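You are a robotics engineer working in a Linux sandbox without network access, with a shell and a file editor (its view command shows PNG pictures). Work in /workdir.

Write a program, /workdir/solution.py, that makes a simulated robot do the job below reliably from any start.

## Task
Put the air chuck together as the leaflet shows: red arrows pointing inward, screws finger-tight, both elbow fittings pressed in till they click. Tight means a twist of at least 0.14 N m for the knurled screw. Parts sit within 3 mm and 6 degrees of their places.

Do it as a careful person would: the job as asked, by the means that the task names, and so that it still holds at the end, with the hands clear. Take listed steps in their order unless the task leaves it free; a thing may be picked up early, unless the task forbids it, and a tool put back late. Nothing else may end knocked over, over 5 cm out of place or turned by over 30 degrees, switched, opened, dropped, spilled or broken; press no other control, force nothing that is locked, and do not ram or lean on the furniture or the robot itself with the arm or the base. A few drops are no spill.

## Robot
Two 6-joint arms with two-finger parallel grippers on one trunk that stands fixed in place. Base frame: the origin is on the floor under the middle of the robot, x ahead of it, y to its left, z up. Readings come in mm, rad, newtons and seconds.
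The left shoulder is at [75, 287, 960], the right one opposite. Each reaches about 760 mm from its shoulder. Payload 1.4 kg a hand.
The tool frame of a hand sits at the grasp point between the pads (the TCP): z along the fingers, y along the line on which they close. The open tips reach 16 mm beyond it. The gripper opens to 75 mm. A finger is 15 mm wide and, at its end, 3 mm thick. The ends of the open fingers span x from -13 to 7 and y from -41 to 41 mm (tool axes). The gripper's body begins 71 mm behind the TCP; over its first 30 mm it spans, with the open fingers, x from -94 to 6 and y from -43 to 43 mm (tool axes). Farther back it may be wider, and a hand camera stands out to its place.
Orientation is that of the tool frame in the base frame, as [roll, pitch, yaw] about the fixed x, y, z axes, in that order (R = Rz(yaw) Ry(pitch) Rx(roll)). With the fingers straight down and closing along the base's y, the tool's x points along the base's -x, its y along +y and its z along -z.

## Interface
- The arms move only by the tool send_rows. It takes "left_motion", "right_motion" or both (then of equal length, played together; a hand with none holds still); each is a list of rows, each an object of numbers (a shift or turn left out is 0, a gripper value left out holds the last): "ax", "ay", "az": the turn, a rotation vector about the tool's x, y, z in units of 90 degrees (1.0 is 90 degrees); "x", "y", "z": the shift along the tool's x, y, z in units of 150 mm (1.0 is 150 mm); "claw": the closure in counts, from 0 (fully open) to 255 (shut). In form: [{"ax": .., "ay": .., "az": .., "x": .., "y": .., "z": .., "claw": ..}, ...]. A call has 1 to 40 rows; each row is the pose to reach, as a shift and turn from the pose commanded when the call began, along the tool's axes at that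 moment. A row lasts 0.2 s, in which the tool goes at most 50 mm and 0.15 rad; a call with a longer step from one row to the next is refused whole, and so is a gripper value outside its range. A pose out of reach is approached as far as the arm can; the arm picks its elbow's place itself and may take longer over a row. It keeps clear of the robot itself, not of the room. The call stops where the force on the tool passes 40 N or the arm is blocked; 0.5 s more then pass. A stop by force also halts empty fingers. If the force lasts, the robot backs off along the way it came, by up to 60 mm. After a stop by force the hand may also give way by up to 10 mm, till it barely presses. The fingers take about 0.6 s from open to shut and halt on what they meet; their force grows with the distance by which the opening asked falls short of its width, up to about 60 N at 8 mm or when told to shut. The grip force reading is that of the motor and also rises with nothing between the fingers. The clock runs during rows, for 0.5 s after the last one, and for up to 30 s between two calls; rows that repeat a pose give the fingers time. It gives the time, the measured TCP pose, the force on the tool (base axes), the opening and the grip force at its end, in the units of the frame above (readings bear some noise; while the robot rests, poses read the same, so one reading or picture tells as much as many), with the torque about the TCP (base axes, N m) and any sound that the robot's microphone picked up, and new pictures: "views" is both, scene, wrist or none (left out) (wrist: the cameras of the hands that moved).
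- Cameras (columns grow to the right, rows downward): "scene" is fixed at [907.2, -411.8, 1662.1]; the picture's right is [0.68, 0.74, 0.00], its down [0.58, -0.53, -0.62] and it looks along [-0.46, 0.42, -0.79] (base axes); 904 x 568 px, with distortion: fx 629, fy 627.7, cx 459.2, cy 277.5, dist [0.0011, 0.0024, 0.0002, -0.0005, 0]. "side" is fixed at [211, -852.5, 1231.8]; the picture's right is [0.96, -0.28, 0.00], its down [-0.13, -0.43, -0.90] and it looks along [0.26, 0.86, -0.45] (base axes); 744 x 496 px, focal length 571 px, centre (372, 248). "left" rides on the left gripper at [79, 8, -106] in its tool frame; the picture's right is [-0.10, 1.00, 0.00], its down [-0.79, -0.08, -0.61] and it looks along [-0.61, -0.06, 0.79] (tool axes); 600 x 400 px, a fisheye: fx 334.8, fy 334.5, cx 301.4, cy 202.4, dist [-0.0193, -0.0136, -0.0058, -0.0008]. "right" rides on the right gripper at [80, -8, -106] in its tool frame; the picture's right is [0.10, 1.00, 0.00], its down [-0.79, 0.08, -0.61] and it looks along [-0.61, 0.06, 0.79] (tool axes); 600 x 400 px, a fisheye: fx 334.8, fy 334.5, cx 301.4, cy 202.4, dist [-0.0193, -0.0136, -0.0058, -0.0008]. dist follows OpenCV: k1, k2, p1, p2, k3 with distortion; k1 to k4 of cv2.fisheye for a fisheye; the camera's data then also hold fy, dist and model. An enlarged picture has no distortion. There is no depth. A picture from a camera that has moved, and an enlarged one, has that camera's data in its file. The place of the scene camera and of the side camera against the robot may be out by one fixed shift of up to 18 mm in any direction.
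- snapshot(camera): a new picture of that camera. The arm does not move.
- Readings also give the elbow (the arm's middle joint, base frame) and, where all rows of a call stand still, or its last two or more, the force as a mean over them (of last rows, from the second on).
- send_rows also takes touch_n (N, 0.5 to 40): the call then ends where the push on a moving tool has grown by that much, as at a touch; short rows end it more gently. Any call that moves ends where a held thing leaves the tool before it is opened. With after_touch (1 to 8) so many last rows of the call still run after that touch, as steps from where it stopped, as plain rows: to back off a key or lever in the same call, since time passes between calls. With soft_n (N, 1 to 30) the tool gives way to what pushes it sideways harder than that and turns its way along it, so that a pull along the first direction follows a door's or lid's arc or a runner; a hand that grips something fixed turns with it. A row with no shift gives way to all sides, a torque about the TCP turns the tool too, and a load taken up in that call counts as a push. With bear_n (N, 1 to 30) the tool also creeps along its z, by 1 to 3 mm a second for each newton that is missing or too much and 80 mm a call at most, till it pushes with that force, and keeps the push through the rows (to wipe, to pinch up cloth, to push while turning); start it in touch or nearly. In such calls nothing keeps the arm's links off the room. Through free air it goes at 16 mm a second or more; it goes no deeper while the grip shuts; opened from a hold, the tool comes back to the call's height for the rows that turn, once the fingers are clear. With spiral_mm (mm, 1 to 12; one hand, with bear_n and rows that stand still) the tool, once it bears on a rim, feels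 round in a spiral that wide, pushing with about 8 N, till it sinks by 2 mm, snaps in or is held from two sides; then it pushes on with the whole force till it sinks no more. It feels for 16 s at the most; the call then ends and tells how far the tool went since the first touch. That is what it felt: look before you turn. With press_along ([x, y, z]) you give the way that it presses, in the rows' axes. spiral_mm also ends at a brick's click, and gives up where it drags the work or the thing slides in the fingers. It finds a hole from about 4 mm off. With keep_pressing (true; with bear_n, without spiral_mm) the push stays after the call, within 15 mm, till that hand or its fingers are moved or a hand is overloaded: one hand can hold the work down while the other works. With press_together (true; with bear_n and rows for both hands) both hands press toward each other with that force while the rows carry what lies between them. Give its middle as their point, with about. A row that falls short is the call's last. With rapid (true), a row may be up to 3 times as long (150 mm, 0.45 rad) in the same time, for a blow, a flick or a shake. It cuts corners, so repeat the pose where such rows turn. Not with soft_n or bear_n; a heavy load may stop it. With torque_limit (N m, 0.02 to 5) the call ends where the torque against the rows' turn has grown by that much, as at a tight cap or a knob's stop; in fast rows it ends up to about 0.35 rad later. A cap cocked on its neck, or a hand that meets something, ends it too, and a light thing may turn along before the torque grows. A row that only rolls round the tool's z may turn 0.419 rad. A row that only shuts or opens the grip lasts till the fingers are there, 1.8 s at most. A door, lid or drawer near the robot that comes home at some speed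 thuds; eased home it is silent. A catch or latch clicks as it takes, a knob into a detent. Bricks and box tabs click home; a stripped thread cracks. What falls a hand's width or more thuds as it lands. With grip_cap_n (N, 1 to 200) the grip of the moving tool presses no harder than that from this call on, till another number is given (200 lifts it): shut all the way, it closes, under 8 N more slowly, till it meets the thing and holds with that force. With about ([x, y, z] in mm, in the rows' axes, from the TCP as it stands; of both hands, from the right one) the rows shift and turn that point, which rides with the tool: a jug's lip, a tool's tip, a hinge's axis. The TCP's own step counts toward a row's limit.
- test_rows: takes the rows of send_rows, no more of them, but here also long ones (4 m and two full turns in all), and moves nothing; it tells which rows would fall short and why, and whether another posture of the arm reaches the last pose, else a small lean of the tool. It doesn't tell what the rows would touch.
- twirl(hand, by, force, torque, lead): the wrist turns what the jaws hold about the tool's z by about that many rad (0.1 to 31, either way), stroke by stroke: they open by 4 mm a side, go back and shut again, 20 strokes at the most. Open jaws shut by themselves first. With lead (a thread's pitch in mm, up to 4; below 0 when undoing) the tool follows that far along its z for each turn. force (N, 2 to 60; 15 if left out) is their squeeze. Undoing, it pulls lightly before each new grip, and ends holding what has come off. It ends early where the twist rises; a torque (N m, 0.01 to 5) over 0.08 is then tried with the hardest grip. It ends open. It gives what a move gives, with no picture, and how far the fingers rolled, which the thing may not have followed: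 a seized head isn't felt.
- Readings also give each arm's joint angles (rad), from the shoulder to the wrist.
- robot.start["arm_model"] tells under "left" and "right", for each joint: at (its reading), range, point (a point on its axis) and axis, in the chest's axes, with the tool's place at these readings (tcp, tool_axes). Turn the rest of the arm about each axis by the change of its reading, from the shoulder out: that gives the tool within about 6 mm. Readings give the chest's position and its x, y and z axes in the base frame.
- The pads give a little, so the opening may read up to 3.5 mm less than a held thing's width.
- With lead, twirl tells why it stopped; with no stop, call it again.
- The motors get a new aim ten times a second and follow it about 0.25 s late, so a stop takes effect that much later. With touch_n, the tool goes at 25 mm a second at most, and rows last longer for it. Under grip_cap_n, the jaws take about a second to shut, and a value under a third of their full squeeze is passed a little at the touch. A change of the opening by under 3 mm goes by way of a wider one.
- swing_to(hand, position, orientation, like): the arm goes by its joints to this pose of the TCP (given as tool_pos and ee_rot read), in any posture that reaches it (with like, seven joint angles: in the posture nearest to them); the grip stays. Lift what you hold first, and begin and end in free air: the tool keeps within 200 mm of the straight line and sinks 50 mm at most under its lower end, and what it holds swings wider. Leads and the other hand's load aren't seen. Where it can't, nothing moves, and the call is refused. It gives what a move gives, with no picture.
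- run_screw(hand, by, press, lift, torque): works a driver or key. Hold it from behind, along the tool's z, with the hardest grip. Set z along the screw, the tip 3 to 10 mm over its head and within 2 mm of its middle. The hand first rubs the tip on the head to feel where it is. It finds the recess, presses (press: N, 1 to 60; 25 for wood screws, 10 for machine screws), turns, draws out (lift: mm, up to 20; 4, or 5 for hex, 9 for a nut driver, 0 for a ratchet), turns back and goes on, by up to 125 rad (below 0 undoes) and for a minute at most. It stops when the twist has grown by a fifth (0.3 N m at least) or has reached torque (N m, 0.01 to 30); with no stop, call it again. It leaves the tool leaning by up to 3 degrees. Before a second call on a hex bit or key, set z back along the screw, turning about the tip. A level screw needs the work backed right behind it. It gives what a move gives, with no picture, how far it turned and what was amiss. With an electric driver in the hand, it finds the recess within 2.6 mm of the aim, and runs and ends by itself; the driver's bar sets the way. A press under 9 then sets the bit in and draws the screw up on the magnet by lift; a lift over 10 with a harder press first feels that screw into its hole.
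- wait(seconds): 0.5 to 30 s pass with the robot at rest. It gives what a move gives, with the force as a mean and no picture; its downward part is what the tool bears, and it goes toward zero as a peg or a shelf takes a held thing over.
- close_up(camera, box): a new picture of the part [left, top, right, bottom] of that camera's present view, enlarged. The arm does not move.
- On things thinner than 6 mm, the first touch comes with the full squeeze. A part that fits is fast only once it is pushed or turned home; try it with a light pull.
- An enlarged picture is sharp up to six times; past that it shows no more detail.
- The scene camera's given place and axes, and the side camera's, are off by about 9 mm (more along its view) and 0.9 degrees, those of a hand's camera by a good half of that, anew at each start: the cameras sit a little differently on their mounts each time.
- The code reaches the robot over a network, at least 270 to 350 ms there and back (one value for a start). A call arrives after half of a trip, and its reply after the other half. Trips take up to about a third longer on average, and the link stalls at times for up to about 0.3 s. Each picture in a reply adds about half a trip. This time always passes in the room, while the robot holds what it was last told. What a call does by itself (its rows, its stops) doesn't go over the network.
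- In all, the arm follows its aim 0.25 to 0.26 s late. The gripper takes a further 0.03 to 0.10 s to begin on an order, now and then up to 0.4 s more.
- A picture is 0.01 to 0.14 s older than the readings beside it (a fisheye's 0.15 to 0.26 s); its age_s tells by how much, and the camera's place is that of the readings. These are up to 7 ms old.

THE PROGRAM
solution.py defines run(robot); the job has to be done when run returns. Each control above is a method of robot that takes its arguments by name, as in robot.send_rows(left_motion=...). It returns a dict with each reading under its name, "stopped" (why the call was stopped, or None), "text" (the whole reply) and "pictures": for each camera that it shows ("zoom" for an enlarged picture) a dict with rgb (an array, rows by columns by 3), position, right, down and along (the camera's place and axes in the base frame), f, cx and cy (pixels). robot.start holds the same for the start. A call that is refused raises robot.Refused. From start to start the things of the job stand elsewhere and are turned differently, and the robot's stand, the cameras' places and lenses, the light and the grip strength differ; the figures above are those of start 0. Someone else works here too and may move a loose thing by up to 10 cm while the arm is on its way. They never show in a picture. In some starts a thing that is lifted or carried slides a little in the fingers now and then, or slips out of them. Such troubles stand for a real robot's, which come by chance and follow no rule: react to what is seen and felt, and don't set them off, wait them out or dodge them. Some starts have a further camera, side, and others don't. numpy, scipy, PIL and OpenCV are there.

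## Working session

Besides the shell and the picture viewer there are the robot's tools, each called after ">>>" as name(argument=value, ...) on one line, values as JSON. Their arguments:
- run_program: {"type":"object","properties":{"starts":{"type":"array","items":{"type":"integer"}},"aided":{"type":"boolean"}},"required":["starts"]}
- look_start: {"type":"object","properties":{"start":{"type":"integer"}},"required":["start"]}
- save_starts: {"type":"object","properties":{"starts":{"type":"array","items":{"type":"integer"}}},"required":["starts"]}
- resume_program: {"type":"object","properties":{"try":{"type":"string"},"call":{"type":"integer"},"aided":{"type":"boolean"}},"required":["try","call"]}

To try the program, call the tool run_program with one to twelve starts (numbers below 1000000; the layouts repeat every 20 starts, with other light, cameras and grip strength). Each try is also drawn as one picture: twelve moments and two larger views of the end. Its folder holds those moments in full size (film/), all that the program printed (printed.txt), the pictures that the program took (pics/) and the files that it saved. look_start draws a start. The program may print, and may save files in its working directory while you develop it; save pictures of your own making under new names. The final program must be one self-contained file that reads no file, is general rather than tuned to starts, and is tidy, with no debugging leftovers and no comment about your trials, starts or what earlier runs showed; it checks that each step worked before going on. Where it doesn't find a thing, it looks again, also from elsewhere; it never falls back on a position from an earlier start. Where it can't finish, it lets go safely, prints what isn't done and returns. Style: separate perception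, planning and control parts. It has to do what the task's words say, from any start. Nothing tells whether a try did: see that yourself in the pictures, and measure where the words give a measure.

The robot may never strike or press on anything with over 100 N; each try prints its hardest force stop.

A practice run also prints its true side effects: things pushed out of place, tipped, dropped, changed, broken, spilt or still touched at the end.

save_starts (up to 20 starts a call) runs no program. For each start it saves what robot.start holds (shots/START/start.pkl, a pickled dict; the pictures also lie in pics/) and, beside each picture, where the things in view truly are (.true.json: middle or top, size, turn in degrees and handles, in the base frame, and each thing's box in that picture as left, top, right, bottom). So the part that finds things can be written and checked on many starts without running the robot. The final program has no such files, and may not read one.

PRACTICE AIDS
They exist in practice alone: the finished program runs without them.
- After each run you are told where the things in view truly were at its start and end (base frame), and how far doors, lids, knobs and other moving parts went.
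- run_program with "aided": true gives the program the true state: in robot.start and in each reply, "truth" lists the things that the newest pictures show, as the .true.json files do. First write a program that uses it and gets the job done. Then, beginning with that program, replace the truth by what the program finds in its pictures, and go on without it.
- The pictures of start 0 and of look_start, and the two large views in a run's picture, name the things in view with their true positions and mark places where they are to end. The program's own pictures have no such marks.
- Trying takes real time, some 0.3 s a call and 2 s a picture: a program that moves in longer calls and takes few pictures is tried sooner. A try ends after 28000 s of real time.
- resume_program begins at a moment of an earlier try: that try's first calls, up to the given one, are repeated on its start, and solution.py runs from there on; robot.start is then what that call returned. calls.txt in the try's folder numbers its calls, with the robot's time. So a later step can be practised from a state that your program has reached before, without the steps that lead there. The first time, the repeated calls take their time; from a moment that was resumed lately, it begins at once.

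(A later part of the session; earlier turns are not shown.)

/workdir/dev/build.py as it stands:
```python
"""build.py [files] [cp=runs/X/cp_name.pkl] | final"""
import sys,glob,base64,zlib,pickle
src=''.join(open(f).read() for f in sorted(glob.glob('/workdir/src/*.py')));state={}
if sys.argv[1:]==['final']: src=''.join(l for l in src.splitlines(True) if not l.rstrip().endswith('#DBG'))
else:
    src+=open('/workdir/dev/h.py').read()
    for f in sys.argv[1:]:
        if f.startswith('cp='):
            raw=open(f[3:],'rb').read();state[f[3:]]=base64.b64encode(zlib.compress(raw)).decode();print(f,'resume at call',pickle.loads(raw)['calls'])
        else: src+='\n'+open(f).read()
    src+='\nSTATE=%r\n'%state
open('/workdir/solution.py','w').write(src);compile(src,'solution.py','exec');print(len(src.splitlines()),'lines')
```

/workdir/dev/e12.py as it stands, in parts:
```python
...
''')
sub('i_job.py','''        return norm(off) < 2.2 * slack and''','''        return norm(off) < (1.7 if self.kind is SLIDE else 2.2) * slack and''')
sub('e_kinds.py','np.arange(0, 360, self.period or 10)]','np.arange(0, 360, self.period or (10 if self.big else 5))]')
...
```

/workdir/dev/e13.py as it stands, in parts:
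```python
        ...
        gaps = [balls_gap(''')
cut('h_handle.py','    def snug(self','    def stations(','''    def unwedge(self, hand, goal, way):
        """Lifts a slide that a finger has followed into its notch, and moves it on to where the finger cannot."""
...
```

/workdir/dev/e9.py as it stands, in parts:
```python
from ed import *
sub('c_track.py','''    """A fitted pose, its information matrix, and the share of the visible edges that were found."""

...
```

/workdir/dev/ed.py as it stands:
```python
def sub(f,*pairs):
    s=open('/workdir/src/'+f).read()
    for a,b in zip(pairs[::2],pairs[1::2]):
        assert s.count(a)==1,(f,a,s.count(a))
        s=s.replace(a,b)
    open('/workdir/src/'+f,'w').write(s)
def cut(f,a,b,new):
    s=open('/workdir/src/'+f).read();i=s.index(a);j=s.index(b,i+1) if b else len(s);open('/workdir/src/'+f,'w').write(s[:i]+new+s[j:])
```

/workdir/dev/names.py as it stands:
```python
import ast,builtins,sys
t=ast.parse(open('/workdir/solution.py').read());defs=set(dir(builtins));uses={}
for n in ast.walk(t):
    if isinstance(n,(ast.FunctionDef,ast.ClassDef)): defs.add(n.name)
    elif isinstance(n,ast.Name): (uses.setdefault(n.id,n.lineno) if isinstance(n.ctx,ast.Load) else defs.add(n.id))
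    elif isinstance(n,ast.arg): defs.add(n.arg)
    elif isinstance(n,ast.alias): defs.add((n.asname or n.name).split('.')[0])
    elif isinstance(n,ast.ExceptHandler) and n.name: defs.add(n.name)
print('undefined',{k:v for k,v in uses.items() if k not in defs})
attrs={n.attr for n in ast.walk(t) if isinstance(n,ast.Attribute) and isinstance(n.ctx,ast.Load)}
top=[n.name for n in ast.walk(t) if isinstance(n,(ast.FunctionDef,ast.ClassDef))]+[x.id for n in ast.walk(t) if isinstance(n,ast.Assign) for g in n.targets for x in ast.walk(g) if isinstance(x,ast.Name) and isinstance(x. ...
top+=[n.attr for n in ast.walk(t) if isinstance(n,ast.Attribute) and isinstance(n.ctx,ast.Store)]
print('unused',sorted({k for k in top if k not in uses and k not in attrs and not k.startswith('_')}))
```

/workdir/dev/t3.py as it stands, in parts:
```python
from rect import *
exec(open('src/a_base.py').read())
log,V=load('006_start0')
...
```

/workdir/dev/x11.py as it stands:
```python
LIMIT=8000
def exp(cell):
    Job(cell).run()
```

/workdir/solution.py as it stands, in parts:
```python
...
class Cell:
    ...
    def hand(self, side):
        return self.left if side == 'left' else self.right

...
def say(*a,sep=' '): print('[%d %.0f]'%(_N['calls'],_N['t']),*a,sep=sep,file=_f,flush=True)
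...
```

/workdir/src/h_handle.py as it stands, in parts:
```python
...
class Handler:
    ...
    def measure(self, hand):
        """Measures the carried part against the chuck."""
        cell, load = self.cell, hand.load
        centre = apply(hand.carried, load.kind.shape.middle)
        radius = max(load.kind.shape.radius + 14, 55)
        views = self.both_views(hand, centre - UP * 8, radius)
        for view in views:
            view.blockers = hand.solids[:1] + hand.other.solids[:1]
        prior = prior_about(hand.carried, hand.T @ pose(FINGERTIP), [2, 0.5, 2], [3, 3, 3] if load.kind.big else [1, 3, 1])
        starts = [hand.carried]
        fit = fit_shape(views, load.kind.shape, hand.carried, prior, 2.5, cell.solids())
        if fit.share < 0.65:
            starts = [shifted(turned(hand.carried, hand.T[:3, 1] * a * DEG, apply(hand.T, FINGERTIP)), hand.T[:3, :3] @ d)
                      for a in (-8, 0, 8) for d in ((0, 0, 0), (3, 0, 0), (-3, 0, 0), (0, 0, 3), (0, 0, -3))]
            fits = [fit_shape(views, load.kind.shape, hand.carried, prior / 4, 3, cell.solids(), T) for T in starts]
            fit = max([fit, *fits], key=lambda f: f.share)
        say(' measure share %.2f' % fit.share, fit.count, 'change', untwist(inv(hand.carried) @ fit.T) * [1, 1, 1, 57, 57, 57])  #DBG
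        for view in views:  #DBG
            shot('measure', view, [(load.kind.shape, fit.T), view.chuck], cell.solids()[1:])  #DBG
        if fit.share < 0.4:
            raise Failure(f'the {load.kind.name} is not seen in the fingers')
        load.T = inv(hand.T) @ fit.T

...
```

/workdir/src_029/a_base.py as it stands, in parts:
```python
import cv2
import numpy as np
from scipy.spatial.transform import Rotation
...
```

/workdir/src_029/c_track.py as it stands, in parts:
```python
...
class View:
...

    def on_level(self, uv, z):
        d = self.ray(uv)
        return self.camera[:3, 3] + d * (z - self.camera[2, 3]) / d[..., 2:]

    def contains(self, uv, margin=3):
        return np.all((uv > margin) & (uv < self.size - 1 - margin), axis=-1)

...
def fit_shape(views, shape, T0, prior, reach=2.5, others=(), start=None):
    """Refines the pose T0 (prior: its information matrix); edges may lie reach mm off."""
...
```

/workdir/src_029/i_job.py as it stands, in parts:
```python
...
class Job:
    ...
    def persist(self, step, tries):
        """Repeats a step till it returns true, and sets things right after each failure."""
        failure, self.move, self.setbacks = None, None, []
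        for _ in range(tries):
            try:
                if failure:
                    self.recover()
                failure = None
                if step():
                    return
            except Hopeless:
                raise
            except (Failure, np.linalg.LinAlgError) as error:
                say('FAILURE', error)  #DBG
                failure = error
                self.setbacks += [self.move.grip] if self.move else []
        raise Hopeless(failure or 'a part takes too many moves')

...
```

```bash
cd /workdir; cat > dev/e16.py <<'EOF'
from ed import *
cut('c_track.py','    def on_level(self','    def contains(self','')
sub('h_handle.py',"""        starts = [hand.carried]
        fit = fit_shape(views, load""","""        fit = fit_shape(views, load""")
sub('i_job.py',"except (Failure, np.linalg.LinAlgError) as error:","except (Failure, ValueError, cv2.error) as error:",
 "say('FAILURE', error)  #DBG","say('FAILURE', error, '' if isinstance(error, Failure) else traceback.format_exc())  #DBG")
sub('a_base.py',"import cv2\nimport numpy",'''"""Puts the air chuck together with two arms, by the leaflet's steps.

Perception fits the edges of the known parts to pictures of the hand cameras. Planning chooses grips, view points and
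paths. Control leads the soft joints, and handles and screws the parts. The job checks each part before the next.
"""

import cv2
import numpy''')
import glob
for f in sorted(glob.glob('/workdir/src/*.py'))[1:]:
    s=open(f).read();open(f,'w').write('\n\n'+s.lstrip('\n').rstrip('\n')+'\n')
EOF
cd dev; python e16.py; cd ..; python dev/build.py final; python dev/names.py; grep -n "say(\|shot(\|TRACE\|traceback\|checkpoint\|DBG\|VIEWS\|_N\[" solution.py; grep -n "^# " solution.py | grep -v "====" ; awk 'length>130' solution.py | wc -l; sed -n 60,420p src/d_shapes.py
```

```text
2564 lines
undefined {}
unused []
12:# Geometry helpers. Lengths are in mm; a pose is a 4 x 4 matrix.
98:# The robot's own geometry, and its calibration from pictures of the chuck body
105:# The elbow stays well bent: near the straight, the joints' friction reads as a great force on the tool.
291:# Perception: fitting a shape's edges to a picture
524:# Perception: the parts as the leaflet draws them
942:# The kinds of part: how each is recognised, held and seated
1074:# Perception: finding loose parts
1163:# Planning: grips, clearances, view points and paths
1384:# Control: one arm with its gripper and camera
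1681:# The work cell: both hands, what is known of the bench, and the ways to look and to travel
1859:# Finding the loose parts, as they are laid out or wherever they have got to
2010:# Handling: taking a part up, bringing it over its seat, and setting it in
2350:# The job
2353:# The leaflet's steps, in stages of parts that stay in sight together: each with its seat in the chuck body's frame.
0
        self.curves = []

    def add(self, P, D, weight=1.0, thick=0.0):
        """Points and directions of an edge; with thick, of the core of a round rod, whose two flanks show."""
        self.curves.append((P, np.broadcast_to(D, P.shape), np.full(len(P), weight), thick))

    def circle(self, r, z, at=(0, 0), n=16, keep=None, T=np.eye(4), **options):
        a = (np.arange(n) + 0.5) * 2 * np.pi / n
        P = np.c_[at[0] + r * np.cos(a), at[1] + r * np.sin(a), np.full(n, z)]
        kept = slice(None) if keep is None else keep(P[:, 0], P[:, 1])
        self.add(apply(T, P[kept]), np.c_[-np.sin(a), np.cos(a), np.zeros(n)][kept] @ T[:3, :3].T, **options)

    def line(self, a, b, n=6, weight=1.0, thick=0.0):
        a, b = np.array(a, float), np.array(b, float)
        self.add(np.linspace(a, b, n + 2)[1:-1], unit(b - a), weight, thick)

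    def outline(self, corners, gap=2.0, weight=1.0):
        corners = np.array(corners, float)
        for a, b in zip(corners, np.roll(corners, -1, axis=0)):
            self.line(a, b, max(int(norm(b - a) / gap + 0.37), 1), weight)

    def column(self, r, low, high, at=(0, 0), n=4):
        self.line((*at, low), (*at, high), n, thick=r)

    def distance(self, x, y, z):
        """About how far points lie outside of the solid."""
        return np.full(np.shape(x), 99.0)

    def edges(self, eye):
        edges = []
        for P, D, W, thick in self.curves:
            if not thick:
                edges.append((P, D, W))
                continue
            way = eye - P
            way -= D * np.sum(way * D, 1, keepdims=True)
            far = np.maximum(np.linalg.norm(way, axis=1, keepdims=True), thick)
            toward, aside = way * (thick / far) ** 2, np.cross(D, way) * thick / far * np.sqrt(1 - (thick / far) ** 2)
            edges += [(P + toward + aside, D, W), (P + toward - aside, D, W)]
        return [np.concatenate(e) for e in zip(*edges)]


def brick(side, z, low, high, chamfer=0.0):
    """Distance from an upright prism; side is the distance from its wall."""
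    end = np.maximum(z - high, low - z)
    return np.maximum(np.maximum(side, end), (side + end + chamfer) * 0.707)


def well(side, z, top, chamfer, bottom=-999.0):
    """Depth inside an upright hole with a chamfered mouth."""
    return np.minimum(np.maximum(-side, (z - top + chamfer - side) * 0.707), z - bottom)


def oblong(x, y, half_x, half_y):
    a, b = np.abs(x) - half_x, np.abs(y) - half_y
    return np.maximum(np.maximum(a, b), (a + b) * 0.707)


def rectangle(x0, x1, y0, y1, z):
    return np.array([[x0, y0, z], [x1, y0, z], [x1, y1, z], [x0, y1, z]], float)


def facing(P, D, inward, eye):
    """Edge directions turned so that the solid lies on the side to which their picture normal points."""
    return D * np.sign(np.sum(np.cross(D, eye - P) * inward, 1))[:, None]


class Body(Shape):
    """The fixed chuck body. Origin: the middle of its top face; x points away from the manifold."""

    SCREW_HOLES = [(x, y) for x in (42.43, -42.43) for y in (42.43, -42.43)]
    POCKETS = [28 * np.array([np.cos(a * DEG), np.sin(a * DEG)]) for a in (0, 120, 240)]
    PORTS = [(-106.0, 25.0), (-106.0, -25.0)]
    FLOOR, NOTCH, STEP, MANIFOLD, PLATE, BENCH = -44.2, -12.0, -6.0, -30.0, -52.0, -64.0

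    def __init__(self):
        super().__init__((-20, 0, -25), 165)
        for r, z in ((49.9, -1), (50.9, 0)):
            self.circle(r, z, n=90, keep=lambda x, y: np.abs(x) > 10)
        for r, z in ((69.5, 0), (70.5, -1), (75.4, -6.1), (76, -6.7)):
            self.circle(r, z, n=110)
        self.column(76, self.PLATE, -7, n=10)
        for at in self.SCREW_HOLES:
            self.circle(5.8, 0, at)
            self.circle(5, -0.8, at)
        for at in self.POCKETS:
            self.circle(9.25, self.FLOOR, at, 20)
            self.circle(8.25, self.FLOOR - 1, at, 20)
        for at in self.PORTS:
            self.circle(5, self.MANIFOLD, at)
            self.circle(4.25, self.MANIFOLD - 0.75, at)
        for a in (1, -1):
            self.column(3, 0, 6.8, (64 * a, 0))
            self.circle(1.8, 8, (64 * a, 0), 8)
            for z in (0, self.NOTCH):
                self.line((-8.25, 68 * a, z), (8.25, 68 * a, z))
            for x in (8.25, -8.25):
                for z in (0, self.NOTCH):
                    self.line((x, 52 * a, z), (x, 68 * a, z))
                for y in (49.2, 68):
                    self.line((x, y * a, -1), (x, y * a, self.NOTCH), 4)
            self.line((-126, 45 * a, -30.1), (-80, 45 * a, -30.1), 14)
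            self.line((-126, 103.6 * a, -51.7), (90, 103.6 * a, -51.7), 30, 0.3)
        for x in (-130, -76.4):
            self.line((x, -41, -30.1), (x, 41, -30.1), 20)
        for x in (-134.6, 98.3):
            self.line((x, -95, -51.7), (x, 95, -51.7), 30, 0.3)

    def distance(self, x, y, z):
        r, ax, ay = np.hypot(x, y), np.abs(x), np.abs(y)
        d = np.minimum(brick(r - 70.5, z, -70, 0, 1), brick(r - 76, z, -70, -6.1, 0.6))
        d = np.maximum(d, well(r - 49.9, z, 0, 1, self.FLOOR))
        d = np.maximum(d, well(np.maximum(ax - 8.25, ay - 68), z, 0, 0, self.NOTCH))
        d = np.maximum(d, well(np.hypot(ax - 42.43, ay - 42.43) - 5, z, 0, 0.8, -12))
        pocket = np.minimum(np.hypot(x - 28, y), np.hypot(x + 14, ay - 24.25)) - 8.25
        d = np.maximum(d, np.minimum(well(pocket, z, self.FLOOR, 1, -49), self.FLOOR + 1 - z))
        manifold = np.maximum(brick(oblong(x + 103.2, y, 26, 44.2), z, -70, self.MANIFOLD),
                              well(np.hypot(x + 106, ay - 25) - 4.25, z, self.MANIFOLD, 0.75, -45))
        plate = np.maximum(brick(oblong(x + 18, y, 116, 103), z, -70, self.PLATE), 60 - r)
        return np.minimum.reduce([d, manifold, plate, brick(np.hypot(ax - 64, y) - 3, z, -5, 8, 1.2)])


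class Spring(Shape):
    """Origin: the middle of its foot. Only its outline is used, in the green cue."""

    cue = staticmethod(filled_greenness)
    rough = 0.5

    def __init__(self):
        super().__init__((0, 0, 10), 13)
        self.column(7.55, 2, 18, n=14)
        for z in (1.8, 18.2):
            self.circle(6.45, z, n=32, thick=1.2)

    def edges(self, eye):
        P, D, W = super().edges(eye)
        outline = (D[:, 2] > 0.5) | ((np.hypot(P[:, 0], P[:, 1]) > 6.45) & (np.abs(P[:, 2] - 10) > 8.2))
        return P[outline], facing(P, D, self.middle - P, eye)[outline], W[outline]

    def distance(self, x, y, z):
        return brick(np.hypot(x, y) - 7.6, z, 0.6, 19.4, 1)


class Piston(Shape):
    """Origin: the middle of its underside."""

    def __init__(self):
        super().__init__((0, 0, 8), 51)
        for r, z, n in ((49.5, 1.4, 90), (49.5, 5.2, 90), (48.7, 6, 90), (23, 6, 44), (23, 16.2, 44), (22.2, 17, 44),
                        (14.7, 17, 28), (13.9, 16.2, 28)):
            self.circle(r, z, n=n)
        self.column(23, 6, 16)

    def distance(self, x, y, z):
        r = np.hypot(x, y)
        return np.maximum(np.minimum(brick(r - 49.5, z, 0.5, 6, 0.8), brick(r - 23, z, 0.5, 17, 0.8)),
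                          well(r - 13.9, z, 17, 0.8))


class Slide(Shape):
    """Origin: the middle of its underside; the arrow points along -x."""

    def __init__(self):
        super().__init__((0, 0, 6), 28)
        self.outline(rectangle(-26, 26, -8, 8, 12))
        self.outline(rectangle(-21, 26, -8, 8, 0))
        self.outline([(-21.7, 0, 12.5), (-2.1, 4.9, 12.5), (-2.1, -4.9, 12.5)], 1.2)
        self.line((-26, -8, 4.2), (-26, 8, 4.2), 7)
        for y in (8, -8):
            self.line((26, y, 0), (26, y, 12), 5)
            self.line((-26, y, 4.2), (-26, y, 12), 4)
            self.line((-21, y, 0), (-26, y, 4.2), 3)

    def distance(self, x, y, z):
        return np.maximum(brick(oblong(x, y, 26, 8), z, 0, 12), (-21 - x) * 0.643 - z * 0.766)


class Ring(Shape):
    """Origin: the middle of its underside."""

    cue = staticmethod(redness)
    rough = 0.3

    def __init__(self):
        super().__init__((0, 0, 3), 77)
        for r in (76.1, 70.9):
            for z in (0.5, 5.5):
                self.circle(r, z, n=120)

    def edges(self, eye):
        P, D, W = super().edges(eye)
        way, out = eye - P, P[:, :2] * np.sign(np.hypot(P[:, 0], P[:, 1]) - 74)[:, None]
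        outline = np.sum(way[:, :2] * out, 1) * way[:, 2] * (P[:, 2] - 3) < 0
        return P[outline], facing(P, D, np.c_[-out / 74, 1 - P[:, 2] / 3], eye)[outline], W[outline]

    def distance(self, x, y, z):
        return brick(np.abs(np.hypot(x, y) - 73.5) - 2.5, z, 0.5, 5.5)


class Cover(Shape):
    """Origin: the middle of its underside; the dowel holes lie on x."""

    def __init__(self):
        super().__init__((0, 0, 5), 76)
        for r, z, n in ((75, 0.8, 110), (75, 9, 110), (74, 10, 110), (22.8, 10, 40), (22, 9.2, 40), (22, 0.6, 40)):
            self.circle(r, z, n=n)
        for wider, z in ((0.8, 10), (0, 9.2)):
            for at in Body.SCREW_HOLES:
                self.circle(5.5 + wider, z, at)
            for x in (64, -64):
                self.circle(3.25 + wider, z, (x, 0), 12)
        for yaw in (0, 90, 180, 270):
            for e, z in ((0.8, 10), (0, 9.2), (0, 5)):
                self.outline(apply(flat(0, 0, 0, yaw), rectangle(29.75 - e, 54.25 + e, -6.25 - e, 6.25 + e, z)), 2.5)

    def distance(self, x, y, z):
        r, ax, ay = np.hypot(x, y), np.abs(x), np.abs(y)
        holes = np.minimum.reduce([r - 22, np.hypot(ax - 42.43, ay - 42.43) - 5.5, np.hypot(ax - 64, y) - 3.25])
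        pockets = np.maximum(np.abs(np.maximum(ax, ay) - 42) - 12.25, np.minimum(ax, ay) - 6.25)
        return np.maximum.reduce([brick(r - 75, z, 0, 10, 1), well(holes, z, 10, 0.8), well(pockets, z, 10, 0.8, 5)])


class Screw(Shape):
    """Origin: the middle of its tip."""

    SHANK, TOP = 17.0, 30.0

    def __init__(self):
        super().__init__((0, 0, 20), 21)
        self.circle(9.7, self.TOP, n=40)
        self.circle(9.7, self.SHANK + 0.3, n=40)
        self.column(9.75, self.SHANK + 1, self.TOP - 1, n=10)
        self.column(4.8, 1, self.SHANK, n=12)
        self.circle(4.3, 0.3, n=16, weight=0.3)

    def distance(self, x, y, z):
        r = np.hypot(x, y)
        return np.minimum(brick(r - 9.7, z, self.SHANK + 0.3, self.TOP), brick(r - 4.7, z, 0.3, 20, 0.6))


class Block(Shape):
    """Origin: the middle of its underside; the ridge runs along x."""

    def __init__(self):
        super().__init__((0, 0, 11.5), 18)
        self.outline(rectangle(-11.9, 11.9, -6, 6, 0.2), 1.5)
        self.outline(rectangle(-11.9, 11.9, -3.1, 3.1, 22.9), 1.5)
        for y in (1, -1):
            self.line((-11.9, 6 * y, 18.8), (11.9, 6 * y, 18.8), 14)
            for x in (11.9, -11.9):
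                self.line((x, 6 * y, 1), (x, 6 * y, 18.8), 10)
                self.line((x, 6 * y, 18.8), (x, 3.1 * y, 22.9), 3)

    def distance(self, x, y, z):
        return np.maximum(brick(oblong(x, y, 11.9, 6), z, 0.2, 22.9), (np.abs(y) - 6) * 0.816 + (z - 18.8) * 0.577)


class Elbow(Shape):
    """Origin: the middle of the shoulder over its stem; the blue collar points along -x."""

    STEM = 11.0

    def __init__(self):
        super().__init__((-3, 0, 10), 23)
        for r, z in ((7, 0.3), (7, 22), (5, 24)):
            self.circle(r, z, n=24)
        self.column(7, 1, 22, n=14)
        self.column(4, 1 - self.STEM, 0, n=8)
        self.line((-7, 0, 16), (-16, 0, 16), 7, thick=6)
        for r, out in ((5.9, 15.7), (5.2, 16.2), (5.1, 18.5), (3.3, 18.5)):
            self.circle(r, out, n=18, T=pose((0, 0, 16), rot([0, -np.pi / 2, 0])))

    def distance(self, x, y, z):
        r, around = np.hypot(x, y), np.hypot(y, z - 16)
        return np.minimum.reduce([brick(r - 7, z - 24, -40, 0, 2).clip(0.3 - z), brick(r - 4, z, -self.STEM, 5),
                                  brick(around - 6, -x, 0, 15.9), brick(around - 5.1, -x, 0, 18.5)])


class Group(Shape):
    """Several shapes, each with its pose, as one."""

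    def __init__(self, members):
        super().__init__(members[0][0].middle, members[0][0].radius)
        self.members = members

    def edges(self, eye):
        parts = [(T, *shape.edges(apply(inv(T), eye))) for shape, T in self.members]
        return [np.concatenate(e) for e in zip(*[(apply(T, P), D @ T[:3, :3].T, W) for T, P, D, W in parts])]

    def distance(self, x, y, z):
        P = np.stack([x, y, z], -1)
        return np.min([shape.distance(*np.moveaxis(apply(inv(T), P), -1, 0)) for shape, T in self.members], axis=0)


class Gripper(Shape):
    """A gripper at some opening, in its tool frame: a solid a little too big, and points on its hull."""

    def __init__(self, width):
        super().__init__((-20, 0, -50), 135)
        self.width = width

    @staticmethod
    def back_edge(z):
        return np.interp(-z, [-16, 22, 36, 44], [-5, -41, -65, -94])

    @staticmethod
    def thickness(z):
        return np.interp(-z, [-16, 10, 57], [3.0, 8.5, 27])

    def distance(self, x, y, z):
        out = np.abs(y) - self.width / 2
        finger = np.maximum.reduce([z - 16, -110 - z, x - 7, (self.back_edge(z) - x) * 0.7, -out, out - self.thickness(z)])
        return np.minimum(finger, brick(oblong(x + 44, y, 50, 50), z, -170, -68)) - 1.5

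    def hull(self, mount):
        P = []
        for z in np.r_[np.arange(16, -30, -2.5), np.arange(-30, -72, -7)]:
            for x in np.linspace(7, self.back_edge(z), 6):
                for out in (self.width / 2, self.width / 2 + self.thickness(z)):
                    P += [(x, out, z), (x, -out, z)]
        body = np.mgrid[-94:7:20, -46:47:23, -131:-70:30].reshape(3, -1).T
        camera = apply(mount, np.mgrid[-20:21:10, -18:19:18, -26:5:15].reshape(3, -1).T)
        stalk = np.linspace([10, 0, -120], mount[:3, 3] - 12 * mount[:3, 2], 8)
        return np.vstack([P, body, camera, stalk])


class Fingertips(Shape):
    """The outline of both fingers as their own camera sees it, in the tool frame."""

    LINES = [((7, 2.9, 15), (7, 6.1, -3), 14), ((7, 6.9, -10), (7, 19.6, -40), 16), ((7, 0, 16), (7, 2.4, 16), 4)]
    BACK = [((5, 0, 16), (-3, 0, 16.45), 8), ((-10.2, 0.28, 12), (-22.5, 0.48, -2), 12),
            ((-24.5, 0.66, -5), (-40.7, 1.87, -22), 12)]

    def __init__(self, width):
        super().__init__((0, 0, 0), 0)
        for a, b, n in self.LINES + (self.BACK if width > 30 else []):
            for side in (1, -1):
                self.line(*((np.array([a, b]) + [0, width / 2, 0]) * [1, side, 1]), n)


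class Post(Shape):
    """Something that has been felt, but not seen. Origin: the middle of its top."""

    def __init__(self):
        super().__init__((0, 0, -15), 17)

    def distance(self, x, y, z):
        return brick(np.hypot(x, y) - 6, z, -30, 0)


class Slab(Shape):
    """Everything below z = 0, but for an opening of this half length and half width."""

    def __init__(self, half_x=-999.0, half_y=-999.0):
        super().__init__((0, 0, 0), 3000)
        self.half_x, self.half_y = half_x, half_y

    def distance(self, x, y, z):
        return np.maximum(z, np.minimum(self.half_x - np.abs(x), self.half_y - np.abs(y)))
```

```bash
cd /workdir; rm -rf src_030; cp -r src src_030; python dev/build.py final; cp solution.py final_030.py; python dev/build.py dev/x11.py; python dev/names.py; grep -n "^LIMIT" solution.py
```

```text
2564 lines
2700 lines
undefined {}
unused ['job_of', 'which']
2694:LIMIT=3000
2696:LIMIT=8000
```

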